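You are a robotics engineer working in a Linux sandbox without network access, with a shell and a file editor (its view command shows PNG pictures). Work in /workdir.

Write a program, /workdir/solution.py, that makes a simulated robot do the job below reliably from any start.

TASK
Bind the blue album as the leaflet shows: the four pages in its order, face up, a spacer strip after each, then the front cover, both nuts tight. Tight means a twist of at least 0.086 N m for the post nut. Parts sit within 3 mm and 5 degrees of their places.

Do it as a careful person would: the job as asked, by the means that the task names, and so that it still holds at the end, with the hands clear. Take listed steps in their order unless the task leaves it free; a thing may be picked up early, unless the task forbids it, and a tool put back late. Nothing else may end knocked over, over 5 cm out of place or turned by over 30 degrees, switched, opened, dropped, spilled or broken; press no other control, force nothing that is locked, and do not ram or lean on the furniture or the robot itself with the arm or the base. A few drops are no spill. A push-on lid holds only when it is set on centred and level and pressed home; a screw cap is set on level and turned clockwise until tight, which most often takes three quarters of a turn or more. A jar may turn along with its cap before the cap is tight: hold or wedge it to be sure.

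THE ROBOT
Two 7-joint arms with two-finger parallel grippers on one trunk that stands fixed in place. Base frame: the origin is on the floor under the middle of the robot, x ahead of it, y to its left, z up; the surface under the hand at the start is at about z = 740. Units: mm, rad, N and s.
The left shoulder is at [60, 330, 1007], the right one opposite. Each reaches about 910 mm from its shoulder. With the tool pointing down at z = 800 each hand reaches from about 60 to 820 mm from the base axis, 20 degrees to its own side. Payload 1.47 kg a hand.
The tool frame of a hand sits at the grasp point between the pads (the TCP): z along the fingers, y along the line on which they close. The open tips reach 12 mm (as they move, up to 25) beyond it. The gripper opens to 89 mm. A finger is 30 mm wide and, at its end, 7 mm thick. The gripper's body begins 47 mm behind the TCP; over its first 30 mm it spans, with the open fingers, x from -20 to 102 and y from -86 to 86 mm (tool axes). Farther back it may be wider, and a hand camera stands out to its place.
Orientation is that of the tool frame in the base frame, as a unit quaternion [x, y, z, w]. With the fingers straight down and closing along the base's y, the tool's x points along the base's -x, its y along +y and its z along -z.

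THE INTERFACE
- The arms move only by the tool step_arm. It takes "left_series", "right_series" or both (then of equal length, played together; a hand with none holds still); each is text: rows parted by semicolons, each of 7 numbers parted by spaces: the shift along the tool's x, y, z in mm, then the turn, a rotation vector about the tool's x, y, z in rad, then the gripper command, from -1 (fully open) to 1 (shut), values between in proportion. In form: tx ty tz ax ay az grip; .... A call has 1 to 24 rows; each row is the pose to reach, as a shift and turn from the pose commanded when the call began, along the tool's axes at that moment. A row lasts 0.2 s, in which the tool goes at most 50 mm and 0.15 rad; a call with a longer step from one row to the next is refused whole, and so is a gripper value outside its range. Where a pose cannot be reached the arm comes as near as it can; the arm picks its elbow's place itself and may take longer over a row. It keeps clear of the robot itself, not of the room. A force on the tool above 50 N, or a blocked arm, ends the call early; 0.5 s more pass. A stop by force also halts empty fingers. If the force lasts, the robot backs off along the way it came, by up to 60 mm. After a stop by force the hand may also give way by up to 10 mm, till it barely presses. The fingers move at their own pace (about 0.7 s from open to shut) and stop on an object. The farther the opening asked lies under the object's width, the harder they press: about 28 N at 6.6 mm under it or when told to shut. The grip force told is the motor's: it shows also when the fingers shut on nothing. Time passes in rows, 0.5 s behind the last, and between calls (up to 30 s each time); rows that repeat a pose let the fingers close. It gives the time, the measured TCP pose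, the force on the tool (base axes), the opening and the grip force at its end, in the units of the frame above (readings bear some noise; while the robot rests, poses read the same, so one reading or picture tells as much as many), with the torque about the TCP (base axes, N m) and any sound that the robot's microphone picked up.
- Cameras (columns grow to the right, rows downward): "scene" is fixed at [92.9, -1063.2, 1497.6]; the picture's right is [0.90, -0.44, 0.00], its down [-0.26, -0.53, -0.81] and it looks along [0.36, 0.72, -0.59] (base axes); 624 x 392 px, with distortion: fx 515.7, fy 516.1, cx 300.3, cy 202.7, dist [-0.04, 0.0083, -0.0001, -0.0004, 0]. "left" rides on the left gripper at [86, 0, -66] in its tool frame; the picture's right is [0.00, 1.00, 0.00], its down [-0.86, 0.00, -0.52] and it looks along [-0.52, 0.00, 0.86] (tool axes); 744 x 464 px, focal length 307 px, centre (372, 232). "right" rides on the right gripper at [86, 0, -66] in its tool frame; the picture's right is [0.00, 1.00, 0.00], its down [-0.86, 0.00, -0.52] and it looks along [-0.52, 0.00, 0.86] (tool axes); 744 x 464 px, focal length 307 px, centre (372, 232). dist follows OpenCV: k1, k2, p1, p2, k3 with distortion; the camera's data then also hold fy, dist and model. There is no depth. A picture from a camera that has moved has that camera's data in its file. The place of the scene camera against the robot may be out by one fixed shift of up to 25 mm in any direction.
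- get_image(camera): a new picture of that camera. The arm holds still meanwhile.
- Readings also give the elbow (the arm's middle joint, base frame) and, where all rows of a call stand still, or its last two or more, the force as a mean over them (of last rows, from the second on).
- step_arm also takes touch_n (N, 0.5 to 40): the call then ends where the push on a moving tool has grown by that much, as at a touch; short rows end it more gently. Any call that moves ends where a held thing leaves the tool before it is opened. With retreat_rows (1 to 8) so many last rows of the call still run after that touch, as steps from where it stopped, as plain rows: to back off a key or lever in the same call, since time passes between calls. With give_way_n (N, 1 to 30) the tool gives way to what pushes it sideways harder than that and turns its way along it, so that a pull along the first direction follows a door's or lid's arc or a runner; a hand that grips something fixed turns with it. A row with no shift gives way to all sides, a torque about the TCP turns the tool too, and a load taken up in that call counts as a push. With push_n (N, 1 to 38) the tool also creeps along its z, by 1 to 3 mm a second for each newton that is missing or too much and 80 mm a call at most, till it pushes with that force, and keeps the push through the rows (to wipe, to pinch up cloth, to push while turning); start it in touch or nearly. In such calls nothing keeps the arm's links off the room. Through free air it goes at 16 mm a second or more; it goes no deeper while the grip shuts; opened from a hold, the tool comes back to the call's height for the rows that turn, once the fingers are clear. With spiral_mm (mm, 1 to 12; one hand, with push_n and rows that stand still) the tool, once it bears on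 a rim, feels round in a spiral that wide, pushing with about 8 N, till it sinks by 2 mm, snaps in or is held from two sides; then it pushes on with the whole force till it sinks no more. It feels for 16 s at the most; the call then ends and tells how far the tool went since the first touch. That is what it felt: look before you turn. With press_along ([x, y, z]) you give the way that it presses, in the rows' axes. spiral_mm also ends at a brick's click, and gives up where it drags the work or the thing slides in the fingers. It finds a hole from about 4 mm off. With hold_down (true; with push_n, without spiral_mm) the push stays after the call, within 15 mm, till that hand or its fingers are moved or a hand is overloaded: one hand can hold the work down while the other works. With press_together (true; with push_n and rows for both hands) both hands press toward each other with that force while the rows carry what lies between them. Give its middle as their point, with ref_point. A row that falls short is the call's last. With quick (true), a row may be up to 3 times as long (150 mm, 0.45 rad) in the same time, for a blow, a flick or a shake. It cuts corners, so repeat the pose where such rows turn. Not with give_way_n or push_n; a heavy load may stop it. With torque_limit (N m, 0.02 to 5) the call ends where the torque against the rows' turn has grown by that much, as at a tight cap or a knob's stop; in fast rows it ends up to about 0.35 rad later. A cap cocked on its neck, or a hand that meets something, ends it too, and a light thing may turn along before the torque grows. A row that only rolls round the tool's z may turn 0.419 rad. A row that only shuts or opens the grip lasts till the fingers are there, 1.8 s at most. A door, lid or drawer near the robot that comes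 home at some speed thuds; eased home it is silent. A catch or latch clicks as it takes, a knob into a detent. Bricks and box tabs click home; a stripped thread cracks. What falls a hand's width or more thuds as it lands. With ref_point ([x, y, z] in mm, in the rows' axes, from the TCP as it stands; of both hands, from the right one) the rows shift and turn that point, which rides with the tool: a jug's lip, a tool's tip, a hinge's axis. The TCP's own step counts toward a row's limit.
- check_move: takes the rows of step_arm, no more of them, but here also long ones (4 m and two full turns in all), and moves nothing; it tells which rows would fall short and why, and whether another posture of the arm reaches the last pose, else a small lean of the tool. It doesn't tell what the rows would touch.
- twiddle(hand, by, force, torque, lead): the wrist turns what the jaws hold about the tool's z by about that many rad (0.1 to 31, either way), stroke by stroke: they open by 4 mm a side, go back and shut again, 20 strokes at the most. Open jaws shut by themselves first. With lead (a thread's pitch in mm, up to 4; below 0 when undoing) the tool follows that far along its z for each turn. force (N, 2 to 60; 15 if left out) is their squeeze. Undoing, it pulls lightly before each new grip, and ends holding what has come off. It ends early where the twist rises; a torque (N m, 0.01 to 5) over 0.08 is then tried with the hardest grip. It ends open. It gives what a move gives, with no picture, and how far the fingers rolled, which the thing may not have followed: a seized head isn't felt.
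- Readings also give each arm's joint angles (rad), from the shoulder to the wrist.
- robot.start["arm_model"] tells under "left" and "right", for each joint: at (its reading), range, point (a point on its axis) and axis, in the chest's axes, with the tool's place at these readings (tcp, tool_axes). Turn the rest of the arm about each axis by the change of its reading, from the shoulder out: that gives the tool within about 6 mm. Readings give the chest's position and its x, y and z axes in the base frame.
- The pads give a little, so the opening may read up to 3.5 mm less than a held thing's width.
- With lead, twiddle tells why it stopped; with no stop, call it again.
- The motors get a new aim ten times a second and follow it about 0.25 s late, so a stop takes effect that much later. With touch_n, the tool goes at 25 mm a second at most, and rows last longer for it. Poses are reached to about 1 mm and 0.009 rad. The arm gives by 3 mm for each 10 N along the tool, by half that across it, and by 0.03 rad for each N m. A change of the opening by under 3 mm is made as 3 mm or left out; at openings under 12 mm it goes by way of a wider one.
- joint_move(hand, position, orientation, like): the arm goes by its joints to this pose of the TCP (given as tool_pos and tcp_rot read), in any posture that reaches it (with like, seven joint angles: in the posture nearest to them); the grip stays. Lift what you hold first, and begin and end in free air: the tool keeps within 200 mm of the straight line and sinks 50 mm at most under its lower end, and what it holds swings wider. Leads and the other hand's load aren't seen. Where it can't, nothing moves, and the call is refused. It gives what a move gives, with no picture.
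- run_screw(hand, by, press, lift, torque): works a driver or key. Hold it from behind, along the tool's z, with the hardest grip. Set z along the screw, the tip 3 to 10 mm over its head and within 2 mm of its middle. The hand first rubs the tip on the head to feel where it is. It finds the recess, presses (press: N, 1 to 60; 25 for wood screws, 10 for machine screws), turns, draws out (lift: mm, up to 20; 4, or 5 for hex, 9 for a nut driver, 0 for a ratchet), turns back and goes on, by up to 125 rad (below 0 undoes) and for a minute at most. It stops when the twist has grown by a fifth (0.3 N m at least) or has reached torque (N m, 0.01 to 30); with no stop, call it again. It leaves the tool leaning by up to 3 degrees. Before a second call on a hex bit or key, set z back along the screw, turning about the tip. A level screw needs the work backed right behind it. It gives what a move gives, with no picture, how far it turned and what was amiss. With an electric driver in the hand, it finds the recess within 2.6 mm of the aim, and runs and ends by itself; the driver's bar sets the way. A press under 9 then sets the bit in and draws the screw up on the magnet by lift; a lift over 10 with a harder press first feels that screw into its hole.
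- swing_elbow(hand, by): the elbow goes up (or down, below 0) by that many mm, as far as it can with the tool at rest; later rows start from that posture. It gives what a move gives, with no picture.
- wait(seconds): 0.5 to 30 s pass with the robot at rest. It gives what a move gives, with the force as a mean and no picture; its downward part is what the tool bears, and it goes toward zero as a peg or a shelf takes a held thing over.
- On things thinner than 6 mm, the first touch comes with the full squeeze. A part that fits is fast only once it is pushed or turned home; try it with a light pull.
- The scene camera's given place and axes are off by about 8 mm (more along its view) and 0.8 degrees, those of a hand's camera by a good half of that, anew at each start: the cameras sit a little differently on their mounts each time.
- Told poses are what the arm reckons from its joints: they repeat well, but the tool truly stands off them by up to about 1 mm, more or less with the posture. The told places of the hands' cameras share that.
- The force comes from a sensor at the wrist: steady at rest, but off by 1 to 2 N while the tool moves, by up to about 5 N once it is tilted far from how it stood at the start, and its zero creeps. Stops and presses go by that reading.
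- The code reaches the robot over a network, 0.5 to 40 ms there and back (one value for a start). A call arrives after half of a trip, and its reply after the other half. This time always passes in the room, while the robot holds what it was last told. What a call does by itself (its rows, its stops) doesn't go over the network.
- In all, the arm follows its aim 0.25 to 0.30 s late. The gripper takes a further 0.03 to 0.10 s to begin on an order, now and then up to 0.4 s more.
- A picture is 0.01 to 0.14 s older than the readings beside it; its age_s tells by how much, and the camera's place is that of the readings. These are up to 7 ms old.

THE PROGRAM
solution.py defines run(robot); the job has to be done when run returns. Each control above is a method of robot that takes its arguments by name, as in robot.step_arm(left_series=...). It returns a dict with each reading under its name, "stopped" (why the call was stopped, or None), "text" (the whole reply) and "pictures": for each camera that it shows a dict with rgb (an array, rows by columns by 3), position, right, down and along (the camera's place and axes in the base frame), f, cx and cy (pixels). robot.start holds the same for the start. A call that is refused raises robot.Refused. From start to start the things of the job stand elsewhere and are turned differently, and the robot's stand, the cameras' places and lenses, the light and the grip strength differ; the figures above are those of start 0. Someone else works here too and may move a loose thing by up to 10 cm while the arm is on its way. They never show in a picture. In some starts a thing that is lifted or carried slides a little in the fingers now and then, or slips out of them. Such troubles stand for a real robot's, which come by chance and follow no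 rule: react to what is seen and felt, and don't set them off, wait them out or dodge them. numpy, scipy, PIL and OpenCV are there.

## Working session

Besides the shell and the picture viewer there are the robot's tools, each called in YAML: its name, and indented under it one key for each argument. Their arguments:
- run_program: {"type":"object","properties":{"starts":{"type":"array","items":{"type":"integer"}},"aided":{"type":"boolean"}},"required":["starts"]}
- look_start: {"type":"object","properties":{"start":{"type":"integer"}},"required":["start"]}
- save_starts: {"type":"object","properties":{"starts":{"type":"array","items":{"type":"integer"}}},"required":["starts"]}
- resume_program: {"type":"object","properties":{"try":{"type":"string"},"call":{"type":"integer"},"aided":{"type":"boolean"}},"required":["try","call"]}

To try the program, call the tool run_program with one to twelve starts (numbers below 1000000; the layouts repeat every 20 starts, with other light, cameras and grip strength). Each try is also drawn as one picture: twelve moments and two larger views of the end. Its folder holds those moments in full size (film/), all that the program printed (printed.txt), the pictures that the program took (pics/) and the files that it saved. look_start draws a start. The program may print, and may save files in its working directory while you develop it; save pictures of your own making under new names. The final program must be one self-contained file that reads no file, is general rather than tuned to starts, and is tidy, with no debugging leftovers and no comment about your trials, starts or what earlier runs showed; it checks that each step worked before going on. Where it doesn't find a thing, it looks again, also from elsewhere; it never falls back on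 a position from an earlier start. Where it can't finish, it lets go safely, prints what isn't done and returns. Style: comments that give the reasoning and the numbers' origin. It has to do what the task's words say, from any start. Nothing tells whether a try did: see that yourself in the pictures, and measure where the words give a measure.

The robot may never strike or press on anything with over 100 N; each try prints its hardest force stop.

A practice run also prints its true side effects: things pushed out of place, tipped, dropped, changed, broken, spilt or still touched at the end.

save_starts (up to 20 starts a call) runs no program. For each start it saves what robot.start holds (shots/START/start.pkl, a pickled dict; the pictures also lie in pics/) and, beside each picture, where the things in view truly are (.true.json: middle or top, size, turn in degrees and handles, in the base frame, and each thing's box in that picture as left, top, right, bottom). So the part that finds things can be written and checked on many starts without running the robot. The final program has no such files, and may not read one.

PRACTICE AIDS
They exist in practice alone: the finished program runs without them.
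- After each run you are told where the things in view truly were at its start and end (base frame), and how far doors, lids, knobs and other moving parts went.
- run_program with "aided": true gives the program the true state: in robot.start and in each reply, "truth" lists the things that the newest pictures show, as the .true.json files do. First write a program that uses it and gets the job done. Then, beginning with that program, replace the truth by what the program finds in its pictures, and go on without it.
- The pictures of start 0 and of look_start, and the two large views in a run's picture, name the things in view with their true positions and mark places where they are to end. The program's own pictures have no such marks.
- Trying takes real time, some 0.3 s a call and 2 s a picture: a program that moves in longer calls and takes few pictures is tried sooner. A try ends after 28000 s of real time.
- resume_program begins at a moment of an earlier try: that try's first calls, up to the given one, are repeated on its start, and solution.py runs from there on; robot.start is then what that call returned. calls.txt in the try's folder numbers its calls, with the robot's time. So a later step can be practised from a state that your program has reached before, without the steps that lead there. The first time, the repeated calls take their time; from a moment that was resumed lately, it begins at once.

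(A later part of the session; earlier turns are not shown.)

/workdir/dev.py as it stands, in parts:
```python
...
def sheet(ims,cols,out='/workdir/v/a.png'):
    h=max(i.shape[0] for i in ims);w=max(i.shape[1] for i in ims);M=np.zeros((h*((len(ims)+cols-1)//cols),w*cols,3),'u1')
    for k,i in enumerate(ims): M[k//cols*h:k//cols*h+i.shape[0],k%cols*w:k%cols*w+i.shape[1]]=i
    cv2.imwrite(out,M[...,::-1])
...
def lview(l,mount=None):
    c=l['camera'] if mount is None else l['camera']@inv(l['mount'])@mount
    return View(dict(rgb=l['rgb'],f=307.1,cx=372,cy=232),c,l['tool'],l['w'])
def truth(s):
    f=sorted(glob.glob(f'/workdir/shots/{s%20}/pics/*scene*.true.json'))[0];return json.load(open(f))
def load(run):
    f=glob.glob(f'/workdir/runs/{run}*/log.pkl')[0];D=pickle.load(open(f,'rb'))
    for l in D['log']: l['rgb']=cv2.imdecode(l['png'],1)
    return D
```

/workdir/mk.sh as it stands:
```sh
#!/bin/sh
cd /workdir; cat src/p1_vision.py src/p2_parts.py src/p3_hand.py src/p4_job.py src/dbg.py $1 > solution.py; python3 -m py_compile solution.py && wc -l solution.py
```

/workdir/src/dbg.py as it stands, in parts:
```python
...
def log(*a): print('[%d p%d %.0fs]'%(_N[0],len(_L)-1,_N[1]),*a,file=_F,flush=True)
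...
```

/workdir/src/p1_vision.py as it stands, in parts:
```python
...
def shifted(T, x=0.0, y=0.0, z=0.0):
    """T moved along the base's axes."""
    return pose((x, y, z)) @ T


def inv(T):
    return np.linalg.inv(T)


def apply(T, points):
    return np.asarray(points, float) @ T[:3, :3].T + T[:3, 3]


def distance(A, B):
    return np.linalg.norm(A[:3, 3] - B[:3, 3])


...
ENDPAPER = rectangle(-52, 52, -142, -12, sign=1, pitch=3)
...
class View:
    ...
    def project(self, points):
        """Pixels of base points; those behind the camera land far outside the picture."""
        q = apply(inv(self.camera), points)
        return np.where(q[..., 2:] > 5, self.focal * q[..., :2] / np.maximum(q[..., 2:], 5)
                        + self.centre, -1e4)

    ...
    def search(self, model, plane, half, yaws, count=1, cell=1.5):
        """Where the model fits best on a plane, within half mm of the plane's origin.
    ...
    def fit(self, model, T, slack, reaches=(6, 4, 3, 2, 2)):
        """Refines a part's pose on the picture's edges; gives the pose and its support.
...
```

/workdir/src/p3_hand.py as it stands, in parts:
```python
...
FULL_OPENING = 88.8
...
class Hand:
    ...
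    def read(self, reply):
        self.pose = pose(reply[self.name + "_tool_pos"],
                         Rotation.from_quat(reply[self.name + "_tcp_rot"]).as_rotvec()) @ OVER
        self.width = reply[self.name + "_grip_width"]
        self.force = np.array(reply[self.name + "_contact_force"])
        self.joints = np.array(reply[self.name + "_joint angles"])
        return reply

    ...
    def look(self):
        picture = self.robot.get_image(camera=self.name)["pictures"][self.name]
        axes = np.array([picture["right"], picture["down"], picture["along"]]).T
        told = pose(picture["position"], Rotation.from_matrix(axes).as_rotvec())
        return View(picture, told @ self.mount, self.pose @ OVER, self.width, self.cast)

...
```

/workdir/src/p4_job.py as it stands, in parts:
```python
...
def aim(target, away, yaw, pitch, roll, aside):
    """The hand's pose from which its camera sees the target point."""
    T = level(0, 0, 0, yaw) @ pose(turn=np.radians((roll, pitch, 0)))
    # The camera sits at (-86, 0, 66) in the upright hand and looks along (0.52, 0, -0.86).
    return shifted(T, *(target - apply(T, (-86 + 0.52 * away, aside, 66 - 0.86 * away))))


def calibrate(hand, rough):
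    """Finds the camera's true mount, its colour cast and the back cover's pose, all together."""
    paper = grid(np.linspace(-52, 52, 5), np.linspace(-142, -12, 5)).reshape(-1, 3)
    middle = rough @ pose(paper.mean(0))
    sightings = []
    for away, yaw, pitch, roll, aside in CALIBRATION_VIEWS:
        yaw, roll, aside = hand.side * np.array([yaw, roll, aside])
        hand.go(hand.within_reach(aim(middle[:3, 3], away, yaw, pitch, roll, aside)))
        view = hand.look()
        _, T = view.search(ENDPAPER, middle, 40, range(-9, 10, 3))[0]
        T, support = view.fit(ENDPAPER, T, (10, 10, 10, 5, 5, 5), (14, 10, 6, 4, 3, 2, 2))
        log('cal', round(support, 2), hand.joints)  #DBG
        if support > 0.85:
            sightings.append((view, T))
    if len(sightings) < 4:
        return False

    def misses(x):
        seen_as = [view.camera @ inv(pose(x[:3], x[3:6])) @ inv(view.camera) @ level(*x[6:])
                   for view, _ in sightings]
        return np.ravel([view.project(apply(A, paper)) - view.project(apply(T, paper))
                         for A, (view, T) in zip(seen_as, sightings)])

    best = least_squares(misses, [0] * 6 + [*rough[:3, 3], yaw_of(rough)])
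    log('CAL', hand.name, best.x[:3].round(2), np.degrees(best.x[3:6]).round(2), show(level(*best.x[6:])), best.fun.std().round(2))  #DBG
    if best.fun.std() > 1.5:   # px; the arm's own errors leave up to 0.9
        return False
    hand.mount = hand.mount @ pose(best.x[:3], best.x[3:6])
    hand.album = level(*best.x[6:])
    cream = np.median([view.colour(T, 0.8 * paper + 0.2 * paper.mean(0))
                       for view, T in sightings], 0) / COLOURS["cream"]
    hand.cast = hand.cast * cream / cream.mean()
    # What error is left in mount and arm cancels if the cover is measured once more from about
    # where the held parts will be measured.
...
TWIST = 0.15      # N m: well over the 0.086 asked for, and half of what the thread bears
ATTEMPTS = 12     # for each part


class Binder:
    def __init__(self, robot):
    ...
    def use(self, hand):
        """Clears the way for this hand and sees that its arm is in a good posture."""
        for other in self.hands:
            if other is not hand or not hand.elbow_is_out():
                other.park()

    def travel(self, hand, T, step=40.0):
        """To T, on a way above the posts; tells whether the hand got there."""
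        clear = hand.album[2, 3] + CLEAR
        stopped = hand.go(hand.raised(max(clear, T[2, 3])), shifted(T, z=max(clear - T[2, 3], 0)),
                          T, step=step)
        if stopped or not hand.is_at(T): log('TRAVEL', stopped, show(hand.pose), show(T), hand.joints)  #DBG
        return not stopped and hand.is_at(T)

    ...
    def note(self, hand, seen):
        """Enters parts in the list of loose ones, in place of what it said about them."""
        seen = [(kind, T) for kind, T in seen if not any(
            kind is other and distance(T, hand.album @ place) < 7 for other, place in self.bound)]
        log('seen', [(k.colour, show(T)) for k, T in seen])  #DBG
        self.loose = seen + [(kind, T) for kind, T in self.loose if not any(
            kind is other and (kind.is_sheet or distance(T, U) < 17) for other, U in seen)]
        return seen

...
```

View /workdir/v/a.png

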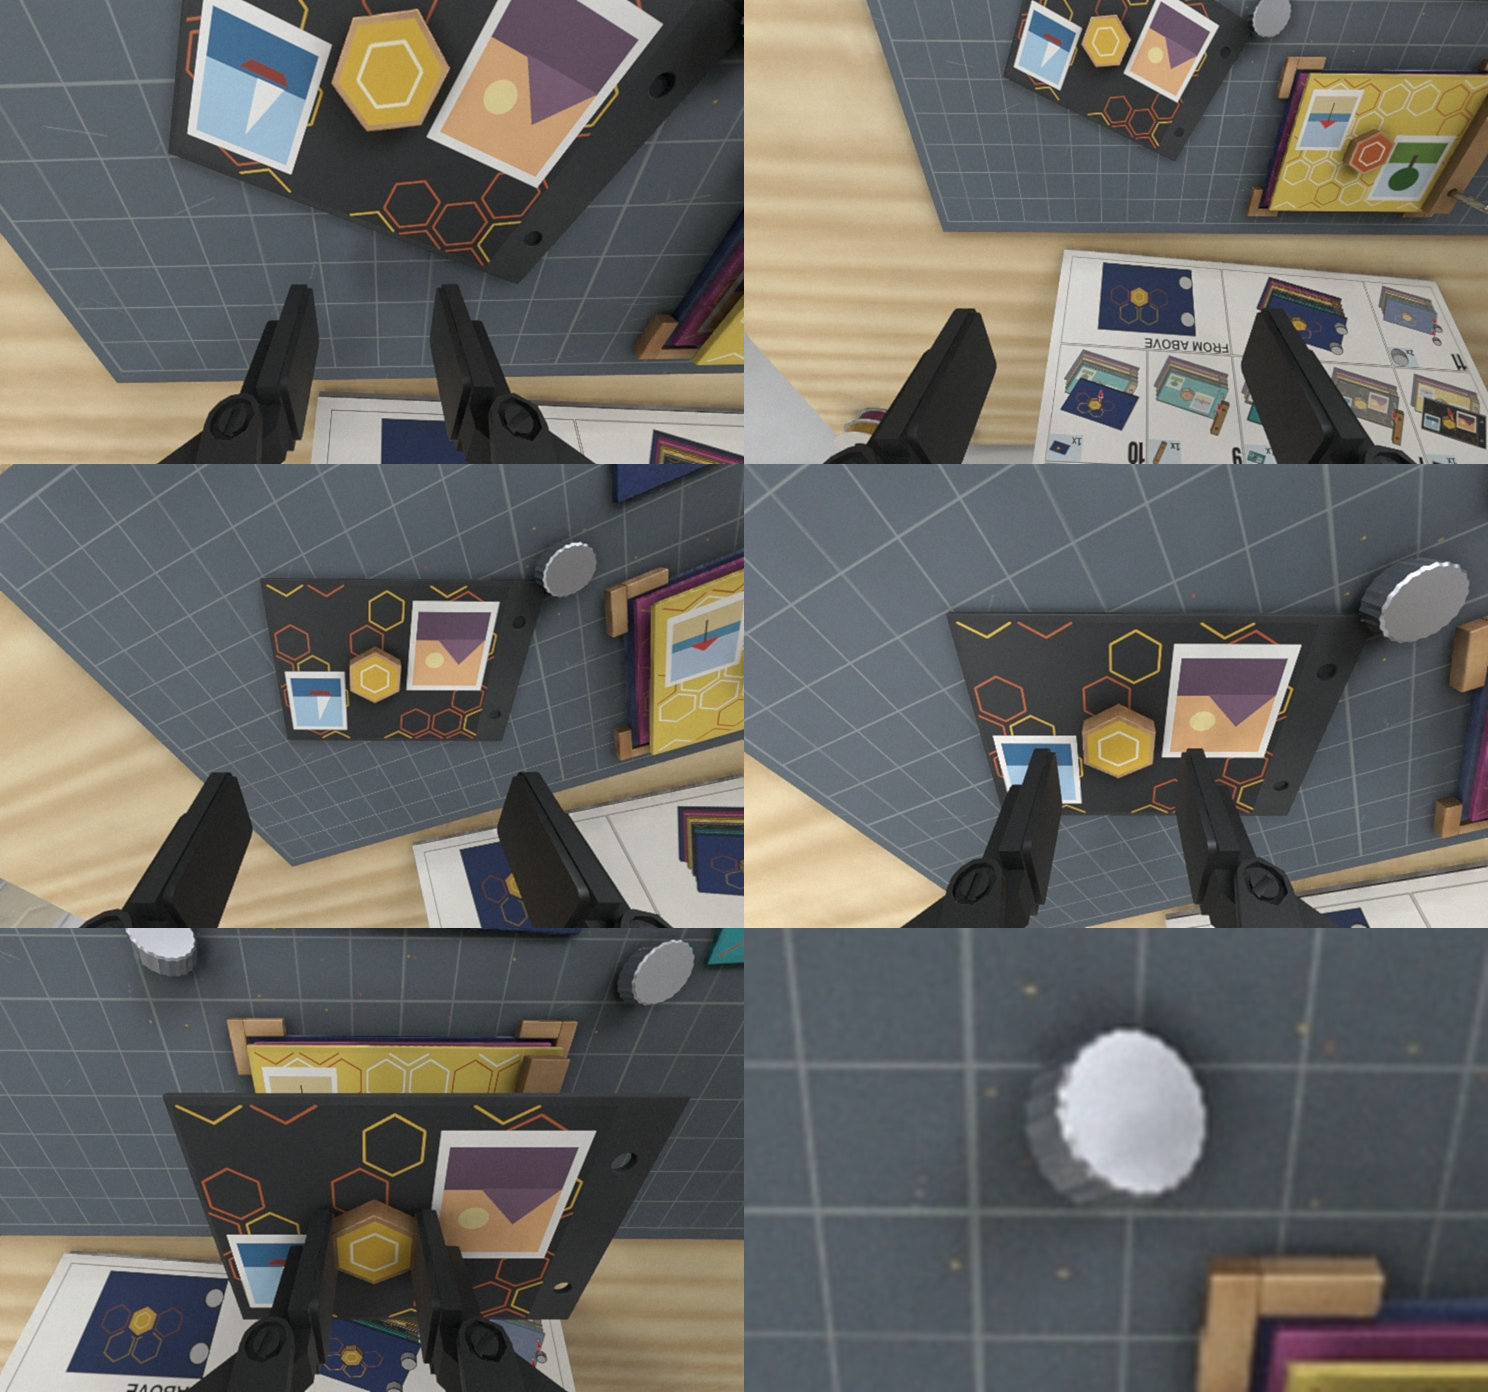

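```bash
cd /workdir; cut -c1-300 src/st10.py; cat src/x.py; grep -n '' runs/015_start22/calls.txt | sed -n 294,302p | cut -c1-160; python3 -c "
from dev import *
for t in truth(2)['things'] if isinstance(truth(2),dict) else truth(2): print(t)
" | cut -c1-260
```

```text
STATE={'left': [[[0.9999948701736461, -0.003175915496818788, -0.00041615760198087574, 1.882175361129557], [0.0031758545892089877, 0.9999949461659109, -0.00014693626182725345, 5.060984083315464], [0.0004166221559403822, 0.00014561385203966, 0.9999999026112879, 0.4524911919652225], [0.0, 0.0, 0.0, 1.0

def restore(b):
    for h in b.hands: h.mount,h.cast,h.album=map(np.array,STATE[h.name])
STATE={'left': [[[0.9999948701736461, -0.003175915496818788, -0.00041615760198087574, 1.882175361129557], [0.0031758545892089877, 0.9999949461659109, -0.00014693626182725345, 5.060984083315464], [0.0004166221559403822, 0.00014561385203966, 0.9999999026112879, 0.4524911919652225], [0.0, 0.0, 0.0, 1.0]], [0.9930044005047588, 0.9969067583779948, 1.0100888411172466], [[0.9999974801707655, 0.0022449169515144805, 0.0, 634.4766988043942], [-0.0022449169515144805, 0.9999974801707655, -0.0, 118.37435194800969], [-0.0, 0.0, 0.9999999999999999, 754.0341948425792], [0.0, 0.0, 0.0, 1.0]]], 'right': [[[0.99998547982036, 0.003374662227725979, 0.00420140491895573, -3.6494978352774496], [-0.003385738383901947, 0.9999908046786234, 0.002631982863696193, -1.5862705448746022], [-0.00419248423253313, -0.0026461695047326254, 0.9999877103559384, 8.746235355415664], [0.0, 0.0, 0.0, 1.0]], [0.9862886506129124, 1.0033590591795574, 1.01035229020753], [[0.9999976887581669, -0.0021499949591550576, 0.0, 634.2379288565434], [0.0021499949591550576, 0.9999976887581669, 0.0, 117.52976457108387], [0.0, 0.0, 0.9999999999999999, 752.8508291710145], [0.0, 0.0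, 0.0, 1.0]]]}

def restore(b):
    for h in b.hands: h.mount,h.cast,h.album=map(np.array,STATE[h.name])
def _run(robot):
    b=Binder(robot);restore(b);b.stack=52
    hand=b.hands[0];kind=POST_NUT
    seat=hand.album@pose((32,0,68))
    for tq in (0.086,0.1,0.12,0.14,0.17,0.2,0.25,0.3,0.4,0.55):
        hand.opening=37.5
        hand.settle(level(*seat[:2,3],hand.pose[2,3],yaw_of(hand.pose)),np.zeros((1,3)))
        r=hand.read(robot.twiddle(hand=hand.name,by=3.0,force=15,torque=tq,lead=1.0))
        log('after',tq,r['stopped'],r['fingers rolled'])
294:294 599.8 s joint_move
295:295 603.3 s step_arm
296:296 603.4 s get_image
297:297 606.0 s step_arm
298:298 606.0 s get_image
299:299 612.2 s step_arm
300:300 613.8 s step_arm
301:301 613.9 s get_image
302:302 619.8 s step_arm
{'name': 'pink page', 'centre': [385.0, -264.0, 755.0], 'size': [154.0, 110.0, 12.0], 'yaw': -88.0, 'tilt': 0, 'foot_top_z': [749.0, 761.0], 'box': [367, 190, 448, 249]}
{'name': 'spacer strip', 'centre': [398.0, -408.0, 753.0], 'size': [18.0, 104.0, 9.0], 'yaw': 80.0, 'tilt': 0, 'foot_top_z': [749.0, 758.0], 'box': [468, 183, 479, 232]}
{'name': 'yellow page', 'centre': [540.0, 166.0, 755.0], 'size': [154.0, 110.0, 12.0], 'yaw': -93.0, 'tilt': 0, 'foot_top_z': [749.0, 761.0], 'box': [165, 140, 237, 190]}
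{'name': 'spacer strip', 'centre': [385.0, 295.0, 753.0], 'size': [18.0, 104.0, 9.0], 'yaw': -92.0, 'tilt': 0, 'foot_top_z': [749.0, 758.0], 'box': [135, 214, 147, 264]}
{'name': 'black page', 'centre': [540.0, -264.0, 755.0], 'size': [154.0, 110.0, 12.0], 'yaw': -92.0, 'tilt': 0, 'foot_top_z': [749.0, 761.0], 'box': [361, 128, 435, 175]}
{'name': 'spacer strip', 'centre': [540.0, -395.0, 753.0], 'size': [18.0, 104.0, 9.0], 'yaw': -93.0, 'tilt': 0, 'foot_top_z': [749.0, 758.0], 'box': [452, 144, 464, 169]}
{'name': 'teal page', 'centre': [385.0, 166.0, 755.0], 'size': [154.0, 110.0, 12.0], 'yaw': -87.0, 'tilt': 0, 'foot_top_z': [749.0, 761.0], 'box': [165, 204, 242, 265]}
{'name': 'spacer strip', 'centre': [540.0, 295.0, 753.0], 'size': [18.0, 104.0, 9.0], 'yaw': -88.0, 'tilt': 0, 'foot_top_z': [749.0, 758.0], 'box': [137, 165, 147, 192]}
{'name': 'front cover', 'centre': [372.0, -50.0, 755.0], 'size': [160.0, 116.0, 13.0], 'yaw': -92.0, 'tilt': 0, 'foot_top_z': [749.0, 762.0], 'box': [267, 204, 346, 262]}
{'name': 'post nut', 'centre': [448.0, -163.0, 757.0], 'size': [24.0, 23.0, 16.0], 'yaw': -90.0, 'tilt': 0, 'foot_top_z': [749.0, 765.0], 'box': [351, 186, 363, 199]}
{'name': 'post nut', 'centre': [448.0, 63.0, 757.0], 'size': [24.0, 23.0, 16.0], 'yaw': -90.0, 'tilt': 0, 'foot_top_z': [749.0, 765.0], 'box': [244, 194, 256, 207]}
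{'name': 'grey project board', 'centre': [460.0, -50.0, 747.0], 'size': [780.0, 330.0, 15.0], 'yaw': -90.0, 'tilt': 0, 'foot_top_z': [740.0, 755.0], 'box': [119, 117, 495, 283]}
{'name': 'back cover', 'centre': [535.0, -50.0, 781.0], 'size': [160.0, 116.0, 64.0], 'yaw': -90.0, 'tilt': 0, 'foot_top_z': [749.0, 813.0], 'box': [262, 132, 340, 187]}
{'name': 'album leaflet', 'centre': [764.0, -119.0, 873.0], 'size': [420.0, 193.0, 265.0], 'yaw': -96.0, 'tilt': 0, 'foot_top_z': [740.0, 1005.0], 'box': [218, -4, 437, 105]}
```

```bash
cd /workdir; cat > mkstate.py <<'E'
import sys
from dev import *
D=load(sys.argv[1])
open('/workdir/src/state.py','w').write('STATE='+repr({k:[np.array(a).tolist() for a in v] for k,v in D['hands'].items()})+'''
def restore(b):
    for h in b.hands: h.mount,h.cast,h.album=map(np.array,STATE[h.name])
''')
E
python3 mkstate.py 015_start22; cat > src/x.py <<'E'
def _run(robot):
    b=Binder(robot);restore(b)
    hand=b.hands[1];b.use(hand);hand.opening=FULL_OPENING
    p=np.array([439,-156,760.])
    for yaw,pitch,away in ((0,-20,190),(-50,-20,190),(-100,-20,190),(-150,-15,190),(30,-20,190),(0,10,170)):
        T=aim(p,away,yaw,pitch,0,0)
        T=shifted(T,z=max(0,860-T[2,3]))
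        b.travel(hand,T);hand.look()
E
./mk.sh "src/state.py src/x.py"
```

```text
1085 solution.py
```

resume_program:
  try: "015_start22"
  call: 298

```text
start 22: the program ran to its end; ended at 627 s after 14 calls; force stops 0; side effects: none; picture: runs/016_start22/film.png
truly, at the start (base frame, mm): pink page middle [385.0, -264.0, 755.0], turned -88.0 degrees; spacer strip middle [398.0, -408.0, 753.0], turned 80.0 degrees; yellow page middle [540.0, 166.0, 755.0], turned -93.0 degrees; spacer strip middle [385.0, 295.0, 753.0], turned -92.0 degrees; black page middle [540.0, -264.0, 755.0], turned -92.0 degrees; spacer strip middle [540.0, -395.0, 753.0], turned -93.0 degrees; teal page middle [385.0, 166.0, 755.0], turned -87.0 degrees; spacer strip middle [540.0, 295.0, 753.0], turned -88.0 degrees; front cover middle [372.0, -50.0, 755.0], turned -92.0 degrees; post nut middle [448.0, -163.0, 757.0], turned -90.0 degrees; post nut middle [448.0, 63.0, 757.0], turned -90.0 degrees; grey project board middle [460.0, -50.0, 747.0], turned -90.0 degrees; back cover middle [535.0, -50.0, 781.0], turned -90.0 degrees; album leaflet middle [764.0, -119.0, 873.0], turned -96.0 degrees
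truly, at the end (base frame, mm): pink page middle [535.0, -49.0, 759.0], turned -90.0 degrees; spacer strip middle [535.0, 19.0, 760.0], turned 90.0 degrees; yellow page middle [534.0, -49.0, 771.0], turned -90.0 degrees; spacer strip middle [534.0, 18.0, 784.0], turned -90.0 degrees; black page middle [536.0, -49.0, 783.0], turned -90.0 degrees; spacer strip middle [534.0, 18.0, 772.0], turned -90.0 degrees; teal page middle [535.0, -48.0, 795.0], turned -90.0 degrees; spacer strip middle [535.0, 19.0, 796.0], turned -90.0 degrees; front cover middle [535.0, -49.0, 807.0], turned -90.0 degrees; post nut middle [439.0, -156.0, 760.0], turned -104.0 degrees; post nut middle [567.0, 19.0, 813.0], turned -111.0 degrees; grey project board middle [460.0, -50.0, 747.0], turned -90.0 degrees; back cover middle [535.0, -49.0, 781.0], turned -90.0 degrees; album leaflet middle [764.0, -119.0, 873.0], turned -96.0 degrees; napkin middle [730.0, 511.0, 767.0], its own corners [[629.0, 617.0, 785.0], [667.0, 480.0, 740.0], [822.0, 416.0, 748.0], [881.0, 497.0, 755.0]], 23% lying open
```

```bash
cd /workdir; cat > a2.py <<'E'
from dev import *
D=load('016_start22');L=D['log']
ims=[]
for l in L:
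    v=lview(l); c=v.project(np.array([439,-156,760.])).astype(int)
    ims.append(cv2.resize(v.rgb[c[1]-45:c[1]+45,c[0]-45:c[0]+45].astype('u1'),None,fx=5,fy=5,interpolation=cv2.INTER_CUBIC))
    d=v.camera[:3,3]-(439,-156,760);print(d.round(),np.linalg.norm(d))
sheet(ims,3)
E
python3 a2.py
```

```text
[-147.   -2.  129.] 195.77841897941641
[-96. 110. 128.] 194.71930435604614
[ 23. 144. 128.] 194.606243106871
[117.  68. 138.] 193.2732206280633
[-127.  -75.  128.] 195.0563957116632
[-62.  -2. 175.] 185.9932164138475
```

View /workdir/v/a.png

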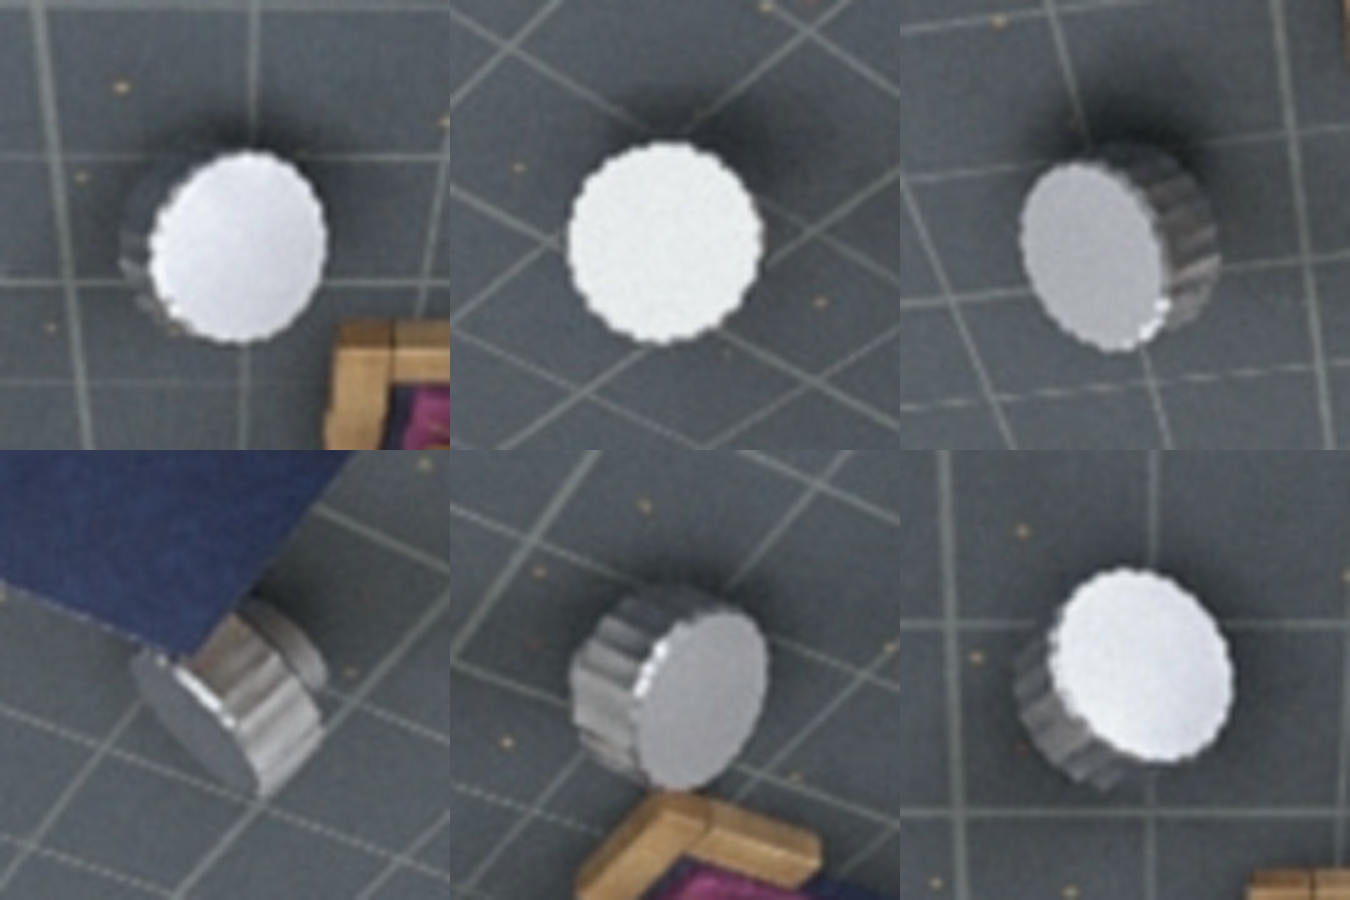

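```bash
cd /workdir; python3 - <<'E'
import re
p='src/p4_job.py';s=open(p).read()
s=s.replace('''        _, T = view.search(ENDPAPER, middle, 40, range(-9, 10, 3))[0]
        T, support = view.fit(ENDPAPER, T, (10, 10, 10, 5, 5, 5), (14, 10, 6, 4, 3, 2, 2))
        log('cal', round(support, 2), hand.joints)  #DBG
        if support > 0.85:
''','''        # Two uncalibrated cameras may differ by 15 mm in the height they see.
        guesses = [view.search(ENDPAPER, shifted(middle, z=z), 40, range(-9, 10, 3))[0][1]
                   for z in range(-18, 19, 6)]
        T, support = max((view.fit(ENDPAPER, T, (10, 10, 10, 5, 5, 5), (10, 6, 4, 3, 2, 2))
                          for T in guesses), key=lambda fit: fit[1])
        log('cal', round(support, 2), hand.joints)  #DBG
        if support > 0.93:
''')
s=s.replace("if best.fun.std() > 1.5:   # px; the arm's own errors leave up to 0.9","if best.fun.std() > 1.1:   # px; the arm's own errors leave up to 0.9")
s=s.replace('''        seen = [(kind, T) for kind, T in seen if not any(
            kind is other and distance(T, hand.album @ place) < 7 for other, place in self.bound)]
''','''        seen = [(kind, T) for kind, T in seen if not any(
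            kind is other and distance(T, hand.album @ place) < 7 for other, place in self.bound)
            and np.all(np.abs(apply(inv(hand.album) @ T, kind.middle) - BOARD_MIDDLE)[:2] < WORK_AREA)]
''')
s=s.replace('''ATTEMPTS = 12     # for each part
''','''ATTEMPTS = 12     # for each part
BOARD_MIDDLE = (-75, -68, 0)   # in the back cover's frame
WORK_AREA = (215, 460)         # how far from there a part can be: 10 cm beyond the outermost
''')
open(p,'w').write(s)
E
./mk.sh
```

```text
1080 solution.py
```

run_program:
  starts: [40,41,42,43,45,47,48,49]

```text
start 40: the program ran to its end; ended at 1146 s after 579 calls; force stops 0; side effects: none; picture: runs/017_start40/film.png
truly, at the start (base frame, mm): pink page middle [435.0, -264.0, 755.0], turned -88.0 degrees; spacer strip middle [435.0, -395.0, 753.0], turned -87.0 degrees; yellow page middle [590.0, 166.0, 755.0], turned -93.0 degrees; spacer strip middle [435.0, 295.0, 753.0], turned -92.0 degrees; black page middle [590.0, -264.0, 755.0], turned -92.0 degrees; spacer strip middle [590.0, -395.0, 753.0], turned -93.0 degrees; teal page middle [435.0, 166.0, 755.0], turned -87.0 degrees; spacer strip middle [590.0, 295.0, 753.0], turned -88.0 degrees; front cover middle [422.0, -50.0, 755.0], turned -92.0 degrees; post nut middle [498.0, -163.0, 757.0], turned -90.0 degrees; post nut middle [498.0, 63.0, 757.0], turned -90.0 degrees; grey project board middle [510.0, -50.0, 747.0], turned -90.0 degrees; back cover middle [585.0, -50.0, 781.0], turned -90.0 degrees; album leaflet middle [793.0, -128.0, 873.0], turned -92.0 degrees
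truly, at the end (base frame, mm): pink page middle [595.0, -42.0, 762.0], turned -82.0 degrees; spacer strip middle [586.0, 24.0, 767.0], turned -82.0 degrees; yellow page middle [595.0, -43.0, 774.0], turned -82.0 degrees; spacer strip middle [586.0, 23.0, 803.0], turned -82.0 degrees; black page middle [596.0, -43.0, 786.0], turned -82.0 degrees; spacer strip middle [586.0, 24.0, 791.0], turned -82.0 degrees; teal page middle [595.0, -43.0, 798.0], turned -82.0 degrees; spacer strip middle [586.0, 24.0, 779.0], turned -82.0 degrees; front cover middle [596.0, -45.0, 810.0], turned -82.0 degrees; post nut middle [554.0, 18.0, 819.0], turned -123.0 degrees; post nut middle [617.0, 27.0, 819.0], turned -100.0 degrees; grey project board middle [515.0, -56.0, 747.0], turned -90.0 degrees; back cover middle [595.0, -44.0, 785.0], turned -82.0 degrees
Not done: the post nut couldn't be put on - on the posts so far: ['pink page', 'spacer strip', 'yellow page', 'spacer strip', 'black page', 'spacer strip', 'teal page', 'spacer strip', 'front cover', 'post nut']

start 41: the program ran to its end; ended at 744 s after 491 calls; force stops 0; side effects: none; picture: runs/017_start41/film.png
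truly, at the start (base frame, mm): pink page middle [435.0, -264.0, 755.0], turned -88.0 degrees; spacer strip middle [435.0, -395.0, 753.0], turned -87.0 degrees; yellow page middle [590.0, 166.0, 755.0], turned -93.0 degrees; spacer strip middle [435.0, 295.0, 753.0], turned -92.0 degrees; black page middle [590.0, -264.0, 755.0], turned -92.0 degrees; spacer strip middle [590.0, -395.0, 753.0], turned -93.0 degrees; teal page middle [435.0, 166.0, 755.0], turned -87.0 degrees; spacer strip middle [590.0, 295.0, 753.0], turned -88.0 degrees; front cover middle [422.0, -50.0, 755.0], turned -92.0 degrees; post nut middle [498.0, -163.0, 757.0], turned -90.0 degrees; post nut middle [498.0, 63.0, 757.0], turned -90.0 degrees; grey project board middle [510.0, -50.0, 747.0], turned -90.0 degrees; back cover middle [585.0, -50.0, 781.0], turned -90.0 degrees
truly, at the end (base frame, mm): pink page middle [595.0, -42.0, 762.0], turned -117.0 degrees; yellow page middle [594.0, -43.0, 774.0], turned -118.0 degrees; black page middle [594.0, -43.0, 786.0], turned -118.0 degrees; teal page middle [593.0, -43.0, 798.0], turned -118.0 degrees; front cover middle [592.0, -44.0, 810.0], turned -118.0 degrees; post nut middle [653.0, 1.0, 819.0], turned -35.0 degrees; post nut middle [498.0, 63.0, 757.0], turned -90.0 degrees; grey project board middle [510.0, -50.0, 747.0], turned -90.0 degrees; back cover middle [594.0, -44.0, 784.0], turned -117.0 degrees
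Not done: the post nut couldn't be put on - on the posts so far: ['pink page', 'spacer strip', 'yellow page', 'spacer strip', 'black page', 'spacer strip', 'teal page', 'spacer strip', 'front cover']

start 42: the program ran to its end; ended at 937 s after 470 calls; force stops 1, the hardest at 68 N; side effects: none; picture: runs/017_start42/film.png
truly, at the start (base frame, mm): pink page middle [385.0, -264.0, 755.0], turned -88.0 degrees; spacer strip middle [398.0, -408.0, 753.0], turned 80.0 degrees; yellow page middle [540.0, 166.0, 755.0], turned -93.0 degrees; spacer strip middle [385.0, 295.0, 753.0], turned -92.0 degrees; black page middle [540.0, -264.0, 755.0], turned -92.0 degrees; spacer strip middle [540.0, -395.0, 753.0], turned -93.0 degrees; teal page middle [385.0, 166.0, 755.0], turned -87.0 degrees; spacer strip middle [540.0, 295.0, 753.0], turned -88.0 degrees; front cover middle [372.0, -50.0, 755.0], turned -92.0 degrees; post nut middle [448.0, -163.0, 757.0], turned -90.0 degrees; post nut middle [448.0, 63.0, 757.0], turned -90.0 degrees; grey project board middle [460.0, -50.0, 747.0], turned -90.0 degrees; back cover middle [535.0, -50.0, 781.0], turned -90.0 degrees; album leaflet middle [764.0, -119.0, 873.0], turned -96.0 degrees
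truly, at the end (base frame, mm): pink page middle [423.0, -7.0, 762.0], turned -95.0 degrees; yellow page middle [423.0, -7.0, 774.0], turned -95.0 degrees; black page middle [422.0, -6.0, 786.0], turned -95.0 degrees; teal page middle [421.0, -6.0, 798.0], turned -95.0 degrees; front cover middle [421.0, -8.0, 810.0], turned -95.0 degrees; post nut middle [458.0, 57.0, 818.0], turned -109.0 degrees; post nut middle [584.0, 20.0, 761.0], turned -96.0 degrees; grey project board middle [460.0, -50.0, 747.0], turned -90.0 degrees; back cover middle [422.0, -8.0, 785.0], turned -95.0 degrees; napkin middle [730.0, 511.0, 767.0], its own corners [[629.0, 617.0, 785.0], [667.0, 480.0, 740.0], [822.0, 416.0, 748.0], [881.0, 497.0, 755.0]], 23% lying open
Not done: no post nut was found - on the posts so far: ['pink page', 'spacer strip', 'yellow page', 'spacer strip', 'black page', 'spacer strip', 'teal page', 'spacer strip', 'front cover']

start 43: the program ran to its end; ended at 802 s after 337 calls; force stops 0; side effects: none; picture: runs/017_start43/film.png
truly, at the start (base frame, mm): pink page middle [435.0, -264.0, 755.0], turned -88.0 degrees; spacer strip middle [435.0, -395.0, 753.0], turned -87.0 degrees; yellow page middle [590.0, 166.0, 755.0], turned -93.0 degrees; spacer strip middle [435.0, 295.0, 753.0], turned -92.0 degrees; black page middle [590.0, -264.0, 755.0], turned -92.0 degrees; spacer strip middle [590.0, -395.0, 753.0], turned -93.0 degrees; teal page middle [435.0, 166.0, 755.0], turned -87.0 degrees; spacer strip middle [590.0, 295.0, 753.0], turned -88.0 degrees; front cover middle [422.0, -50.0, 755.0], turned -92.0 degrees; post nut middle [498.0, -163.0, 757.0], turned -90.0 degrees; post nut middle [498.0, 63.0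, 757.0], turned -90.0 degrees; grey project board middle [510.0, -50.0, 747.0], turned -90.0 degrees; back cover middle [585.0, -50.0, 781.0], turned -90.0 degrees
truly, at the end (base frame, mm): pink page middle [585.0, -49.0, 759.0], turned -90.0 degrees; spacer strip middle [585.0, 19.0, 772.0], turned -90.0 degrees; yellow page middle [585.0, -48.0, 771.0], turned -90.0 degrees; spacer strip middle [585.0, 18.0, 784.0], turned -90.0 degrees; black page middle [585.0, -49.0, 783.0], turned -90.0 degrees; spacer strip middle [584.0, 18.0, 760.0], turned -90.0 degrees; teal page middle [585.0, -48.0, 795.0], turned -90.0 degrees; front cover middle [585.0, -49.0, 807.0], turned -90.0 degrees; post nut middle [617.0, 19.0, 813.0], turned -102.0 degrees; post nut middle [553.0, 19.0, 813.0], turned -113.0 degrees; grey project board middle [510.0, -50.0, 747.0], turned -90.0 degrees; back cover middle [585.0, -49.0, 781.0], turned -90.0 degrees
The album is bound and both nuts are tight.

start 45: the program ran to its end; ended at 907 s after 414 calls; force stops 0; side effects: none; picture: runs/017_start45/film.png
truly, at the start (base frame, mm): pink page middle [335.0, -114.0, 755.0], turned -88.0 degrees; spacer strip middle [335.0, -245.0, 753.0], turned -87.0 degrees; yellow page middle [490.0, 316.0, 755.0], turned -93.0 degrees; spacer strip middle [335.0, 445.0, 753.0], turned -92.0 degrees; black page middle [490.0, -114.0, 755.0], turned -92.0 degrees; spacer strip middle [490.0, -245.0, 753.0], turned -93.0 degrees; teal page middle [335.0, 316.0, 755.0], turned -87.0 degrees; spacer strip middle [499.0, 429.0, 753.0], turned 79.0 degrees; front cover middle [322.0, 100.0, 755.0], turned -92.0 degrees; post nut middle [398.0, -13.0, 757.0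], turned -90.0 degrees; post nut middle [398.0, 213.0, 757.0], turned -90.0 degrees; back cover middle [485.0, 100.0, 781.0], turned -90.0 degrees; grey project board middle [410.0, 100.0, 747.0], turned -90.0 degrees; album leaflet middle [745.0, 57.0, 873.0], turned -75.0 degrees
truly, at the end (base frame, mm): pink page middle [481.0, 103.0, 763.0], turned -87.0 degrees; yellow page middle [483.0, 102.0, 775.0], turned -87.0 degrees; black page middle [484.0, 103.0, 787.0], turned -87.0 degrees; teal page middle [485.0, 103.0, 798.0], turned -87.0 degrees; front cover middle [486.0, 102.0, 811.0], turned -87.0 degrees; post nut middle [514.0, 172.0, 814.0], turned -114.0 degrees; post nut middle [450.0, 168.0, 818.0], turned -118.0 degrees; grey project board middle [424.0, 105.0, 747.0], turned -92.0 degrees; back cover middle [483.0, 102.0, 785.0], turned -87.0 degrees
The album is bound and both nuts are tight.

start 47: the program ran to its end; ended at 760 s after 492 calls; force stops 0; side effects: none; picture: runs/017_start47/film.png
truly, at the start (base frame, mm): pink page middle [335.0, -214.0, 755.0], turned -88.0 degrees; spacer strip middle [335.0, -345.0, 753.0], turned -87.0 degrees; yellow page middle [490.0, 216.0, 755.0], turned -93.0 degrees; spacer strip middle [335.0, 345.0, 753.0], turned -92.0 degrees; black page middle [490.0, -214.0, 755.0], turned -92.0 degrees; spacer strip middle [507.0, -343.0, 753.0], turned -72.0 degrees; teal page middle [335.0, 216.0, 755.0], turned -87.0 degrees; spacer strip middle [490.0, 345.0, 753.0], turned -88.0 degrees; front cover middle [322.0, 0.0, 755.0], turned -92.0 degrees; post nut middle [398.0, -113.0, 757.0], turned -90.0 degrees; post nut middle [398.0, 113.0, 757.0], turned -90.0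 degrees; back cover middle [485.0, 0.0, 781.0], turned -90.0 degrees; grey project board middle [410.0, 0.0, 747.0], turned -90.0 degrees; album leaflet middle [737.0, -72.0, 873.0], turned -101.0 degrees; napkin middle [681.0, 561.0, 767.0], its own corners [[579.0, 667.0, 785.0], [617.0, 530.0, 740.0], [772.0, 465.0, 748.0], [831.0, 546.0, 755.0]], 23% lying open
truly, at the end (base frame, mm): pink page middle [482.0, 13.0, 762.0], turned -113.0 degrees; yellow page middle [481.0, 13.0, 774.0], turned -113.0 degrees; black page middle [481.0, 12.0, 786.0], turned -113.0 degrees; teal page middle [481.0, 12.0, 798.0], turned -113.0 degrees; front cover middle [480.0, 10.0, 810.0], turned -113.0 degrees; post nut middle [536.0, 60.0, 819.0], turned -109.0 degrees; post nut middle [398.0, 113.0, 757.0], turned -90.0 degrees; napkin middle [681.0, 561.0, 767.0], its own corners [[579.0, 667.0, 785.0], [617.0, 530.0, 740.0], [772.0, 465.0, 748.0], [831.0, 546.0, 755.0]], 23% lying open; back cover middle [480.0, 12.0, 784.0], turned -113.0 degrees; grey project board middle [410.0, 0.0, 747.0], turned -90.0 degrees
Not done: the post nut couldn't be put on - on the posts so far: ['pink page', 'spacer strip', 'yellow page', 'spacer strip', 'black page', 'spacer strip', 'teal page', 'spacer strip', 'front cover']

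start 48: the program ran to its end; ended at 785 s after 337 calls; force stops 0; side effects: none; picture: runs/017_start48/film.png
truly, at the start (base frame, mm): pink page middle [385.0, -214.0, 755.0], turned -88.0 degrees; spacer strip middle [385.0, -345.0, 753.0], turned -87.0 degrees; yellow page middle [540.0, 216.0, 755.0], turned -93.0 degrees; spacer strip middle [385.0, 345.0, 753.0], turned -92.0 degrees; black page middle [540.0, -214.0, 755.0], turned -92.0 degrees; spacer strip middle [540.0, -345.0, 753.0], turned -93.0 degrees; teal page middle [385.0, 216.0, 755.0], turned -87.0 degrees; spacer strip middle [540.0, 345.0, 753.0], turned -88.0 degrees; front cover middle [372.0, 0.0, 755.0], turned -92.0 degrees; post nut middle [448.0, -113.0, 757.0], turned -90.0 degrees; post nut middle [448.0, 113.0, 757.0], turned -90.0 degrees; grey project board middle [460.0, 0.0, 747.0], turned -90.0 degrees; back cover middle [535.0, 0.0, 781.0], turned -90.0 degrees; album leaflet middle [778.0, -51.0, 873.0], turned -96.0 degrees
truly, at the end (base frame, mm): pink page middle [535.0, 2.0, 759.0], turned -90.0 degrees; yellow page middle [535.0, 1.0, 771.0], turned -90.0 degrees; black page middle [536.0, 1.0, 783.0], turned -90.0 degrees; teal page middle [536.0, 1.0, 795.0], turned -90.0 degrees; front cover middle [535.0, 0.0, 807.0], turned -91.0 degrees; post nut middle [567.0, 68.0, 813.0], turned -119.0 degrees; post nut middle [503.0, 69.0, 813.0], turned -123.0 degrees; grey project board middle [460.0, 0.0, 747.0], turned -90.0 degrees; back cover middle [535.0, 0.0, 781.0], turned -90.0 degrees; napkin middle [730.0, 561.0, 767.0], its own corners [[629.0, 667.0, 785.0], [667.0, 530.0, 740.0], [822.0, 466.0, 748.0], [881.0, 547.0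, 755.0]], 23% lying open
The album is bound and both nuts are tight.

start 49: the program ran to its end; ended at 913 s after 547 calls; force stops 0; side effects: none; picture: runs/017_start49/film.png
truly, at the start (base frame, mm): pink page middle [335.0, -214.0, 755.0], turned -88.0 degrees; spacer strip middle [335.0, -345.0, 753.0], turned -87.0 degrees; yellow page middle [490.0, 216.0, 755.0], turned -93.0 degrees; spacer strip middle [335.0, 345.0, 753.0], turned -92.0 degrees; black page middle [490.0, -214.0, 755.0], turned -92.0 degrees; spacer strip middle [490.0, -345.0, 753.0], turned -93.0 degrees; teal page middle [335.0, 216.0, 755.0], turned -87.0 degrees; spacer strip middle [490.0, 345.0, 753.0], turned -88.0 degrees; front cover middle [322.0, 0.0, 755.0], turned -92.0 degrees; post nut middle [398.0, -113.0, 757.0], turned -90.0 degrees; post nut middle [398.0, 113.0, 757.0], turned -90.0 degrees; back cover middle [485.0, 0.0, 781.0], turned -90.0 degrees; grey project board middle [410.0, 0.0, 747.0], turned -90.0 degrees; album leaflet middle [752.0, 68.0, 873.0], turned -87.0 degrees
truly, at the end (base frame, mm): pink page middle [498.0, -4.0, 763.0], turned -84.0 degrees; yellow page middle [496.0, -4.0, 775.0], turned -84.0 degrees; black page middle [496.0, -3.0, 787.0], turned -84.0 degrees; teal page middle [495.0, -4.0, 799.0], turned -84.0 degrees; front cover middle [495.0, -4.0, 811.0], turned -84.0 degrees; post nut middle [519.0, 66.0, 818.0], turned -124.0 degrees; post nut middle [398.0, 113.0, 757.0], turned -90.0 degrees; napkin middle [680.0, 561.0, 767.0], its own corners [[579.0, 667.0, 785.0], [617.0, 530.0, 740.0], [772.0, 466.0, 748.0], [831.0, 547.0, 755.0]], 23% lying open; grey project board middle [410.0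, 0.0, 747.0], turned -90.0 degrees; back cover middle [496.0, -5.0, 785.0], turned -84.0 degrees
Not done: the post nut couldn't be put on - on the posts so far: ['pink page', 'spacer strip', 'yellow page', 'spacer strip', 'black page', 'spacer strip', 'teal page', 'spacer strip', 'front cover']
```

```bash
cd /workdir; for s in 41 47; do echo == $s; grep -v 'EXTRA get_image\|EXTRA step' runs/017_start$s/dbg.txt | cut -c1-170 | awk '/FETCH post nut/{f=1} f' | head -34; done
```

```text
== 41
[241 p62 342s] FETCH post nut right 496.31 -163.37 767.01 y-0.00 t0.03 hold 0.00 0.00 9.50 y0.00 t0.00
[244 p63 348s] confirm post nut 1.0 497.00 -161.53 767.14 y-0.00 t0.05 True
[246 p64 349s] confirm post nut 1.0 497.01 -161.85 767.47 y-0.00 t0.06 True
[249 p64 352s] down -0.20 0.16 4.23 y0.00 t0.31 [-0.1  0.1  0.4]
[250 p64 354s] grip 24.5 -0.30 -0.24 4.13 y-0.00 t0.30 [-0.2  0.3  0.3]
[253 p65 358s] in hand [0.81, 0.86, 0.74] -1.43 0.12 14.39 y-0.00 t0.30
[258 p65 364s] work 0 3 3.0 32.05 -0.38 73.00 y0.21 t0.07 [-0.4  0.1  0.2]
[259 p65 366s] nut on 4.0 [-0.4  0.3  0.3]
[260 p65 428s] EXTRA twiddle {'fingers rolled': 20.944, 'strokes': 7}
[264 p66 431s] confirm post nut 0.84 615.03 19.54 824.04 y0.13 t0.04 True
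[265 p66 492s] EXTRA twiddle {'fingers rolled': 16.057, 'strokes': 6}
[270 p67 495s] confirm post nut 0.26 616.41 18.75 823.84 y0.13 t0.01 True
[272 p67 497s] FALLEN post nut [616.06  19.48 822.8 ]
[276 p67 512s] joint_move right 0 [-1.83  1.04  2.16  2.36 -0.8   1.55 -2.46]
[278 p68 516s] seen []
[278 p68 516s] seen [('steel', '613.77 18.81 827.99 y0.00 t0.00')]
[278 p68 516s] FETCH post nut left 613.77 18.81 827.99 y0.00 t0.00 hold 0.00 0.00 9.50 y0.00 t0.00
[281 p69 522s] confirm post nut 1.0 615.16 16.63 824.91 y0.00 t0.01 True
[283 p70 524s] confirm post nut 0.89 616.22 17.20 822.40 y-0.00 t0.03 True
[285 p70 526s] down 0.17 0.20 4.70 y0.00 t0.23 [0.  0.2 0.3]
[286 p70 527s] grip 24.5 0.17 0.20 4.80 y-0.00 t0.20 [ 0.  -0.2  0.6]
[289 p71 530s] in hand [0.38, 0.35, 0.49] -0.30 0.45 19.47 y-0.00 t0.20
[290 p71 531s] TRAVEL None 619.40 19.40 854.30 y0.11 t0.41 616.40 17.40 851.70 y-0.00 t0.23 [-0.14  0.98  1.04  1.34 -0.85  1.28 -2.21]
[293 p71 534s] FALLEN post nut [620.82  19.26 837.4 ]
[295 p72 536s] seen []
[295 p72 536s] seen [('steel', '631.63 18.60 833.32 y-0.00 t0.02')]
[295 p72 536s] FETCH post nut left 631.63 18.60 833.32 y-0.00 t0.02 hold 0.00 0.00 9.50 y0.00 t0.00
[297 p73 538s] confirm post nut 0.97 631.52 18.77 832.52 y0.00 t0.04 True
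[303 p74 543s] confirm post nut 0.75 631.59 18.80 830.08 y-0.00 t0.07 True
[307 p74 547s] down 0.13 -0.19 3.12 y0.34 t0.13 [-0.1  0.3  0.2]
[308 p74 548s] grip 23.4 0.13 -0.19 3.22 y0.46 t0.13 [-0.1  0.4  0.3]
[311 p75 551s] in hand [0.35, 0.32, 0.41] -0.79 0.46 17.44 y0.46 t0.13
[315 p75 557s] FALLEN post nut [631.41  18.72 830.77]
[317 p76 558s] seen []
== 47
[253 p66 367s] FETCH post nut right 396.25 -114.30 765.12 y-0.00 t0.04 hold 0.00 0.00 9.50 y0.00 t0.00
[256 p67 373s] confirm post nut 1.0 396.21 -112.84 764.96 y0.00 t0.05 True
[260 p68 376s] confirm post nut 1.0 396.26 -112.78 765.06 y0.00 t0.06 True
[265 p68 381s] down -0.25 0.49 4.14 y0.00 t0.09 [ 0.3 -0.5  0. ]
[266 p68 382s] grip 24.5 -0.25 0.49 4.14 y0.00 t0.09 [ 0.2 -0.4  0.5]
[267 p68 385s] STOP step_arm stopped in row 7 (right hand): the held thing left the tool; the commanded pose is now the measured one
[269 p68 387s] FALLEN post nut [ 396.83 -113.08  849.06]
[271 p69 389s] seen [('steel', '395.31 -113.31 767.84 y0.00 t0.00')]
[271 p69 389s] FETCH post nut right 395.31 -113.31 767.84 y0.00 t0.00 hold 0.00 0.00 9.50 y0.00 t0.00
[273 p70 390s] confirm post nut 1.0 394.65 -113.68 767.30 y0.00 t0.04 True
[276 p71 393s] confirm post nut 0.98 394.69 -113.57 766.35 y0.00 t0.10 True
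[280 p71 397s] down 0.29 0.27 3.85 y0.11 t0.10 [-0.2 -0.5  0.1]
[281 p71 398s] grip 24.5 0.19 0.27 4.45 y0.11 t0.10 [-0.5 -0.8  2.3]
[284 p72 403s] in hand [0.96, 0.96, 0.96] -1.39 0.17 16.52 y0.11 t0.06
[287 p72 407s] work 0 3 1.4 31.60 0.19 74.62 y0.03 t0.06 [ 0.  -0.7  0. ]
[288 p72 412s] work 1.0 3 3.1 31.70 0.39 72.92 y0.03 t0.06 [-0.3 -1.4 -0.3]
[289 p72 414s] nut on 3.1 [-0.1 -0.7  0.3]
[290 p72 478s] EXTRA twiddle {'fingers rolled': 20.769, 'strokes': 7}
[293 p73 480s] confirm post nut 0.79 516.93 67.16 822.58 y-0.03 t0.06 True
[294 p73 539s] EXTRA twiddle {'fingers rolled': 16.232, 'strokes': 6}
[297 p74 541s] confirm post nut 0.49 516.61 67.51 821.52 y-0.03 t0.01 True
[299 p74 543s] FALLEN post nut [516.57  67.93 820.85]
[303 p74 558s] joint_move right 0 [-1.83  1.05  2.16  2.36 -0.81  1.55 -2.45]
[305 p75 561s] seen []
[305 p75 561s] seen [('steel', '513.90 68.15 825.98 y0.00 t0.01')]
[305 p75 561s] FETCH post nut left 513.90 68.15 825.98 y0.00 t0.01 hold 0.00 0.00 9.50 y0.00 t0.00
[308 p76 568s] confirm post nut 1.0 514.03 68.05 825.28 y0.00 t0.01 True
[311 p77 570s] confirm post nut 0.91 514.73 68.30 823.23 y0.00 t0.02 True
[313 p77 572s] down 0.17 0.10 4.67 y0.00 t0.25 [ 0.4 -0.1  0.5]
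[314 p77 573s] grip 24.5 0.27 0.10 4.67 y0.00 t0.25 [ 0.7 -0.1  0.7]
[317 p78 576s] in hand [0.42, 0.45, 0.5] -0.51 0.76 19.19 y0.00 t0.25
[318 p78 577s] TRAVEL None 517.30 68.00 855.80 y-0.11 t0.83 515.00 68.40 852.40 y0.00 t0.23 [-0.62  1.07  1.49  1.9  -1.11  1.33 -1.94]
[321 p78 581s] FALLEN post nut [519.75  67.53 839.23]
[323 p79 583s] seen []
```

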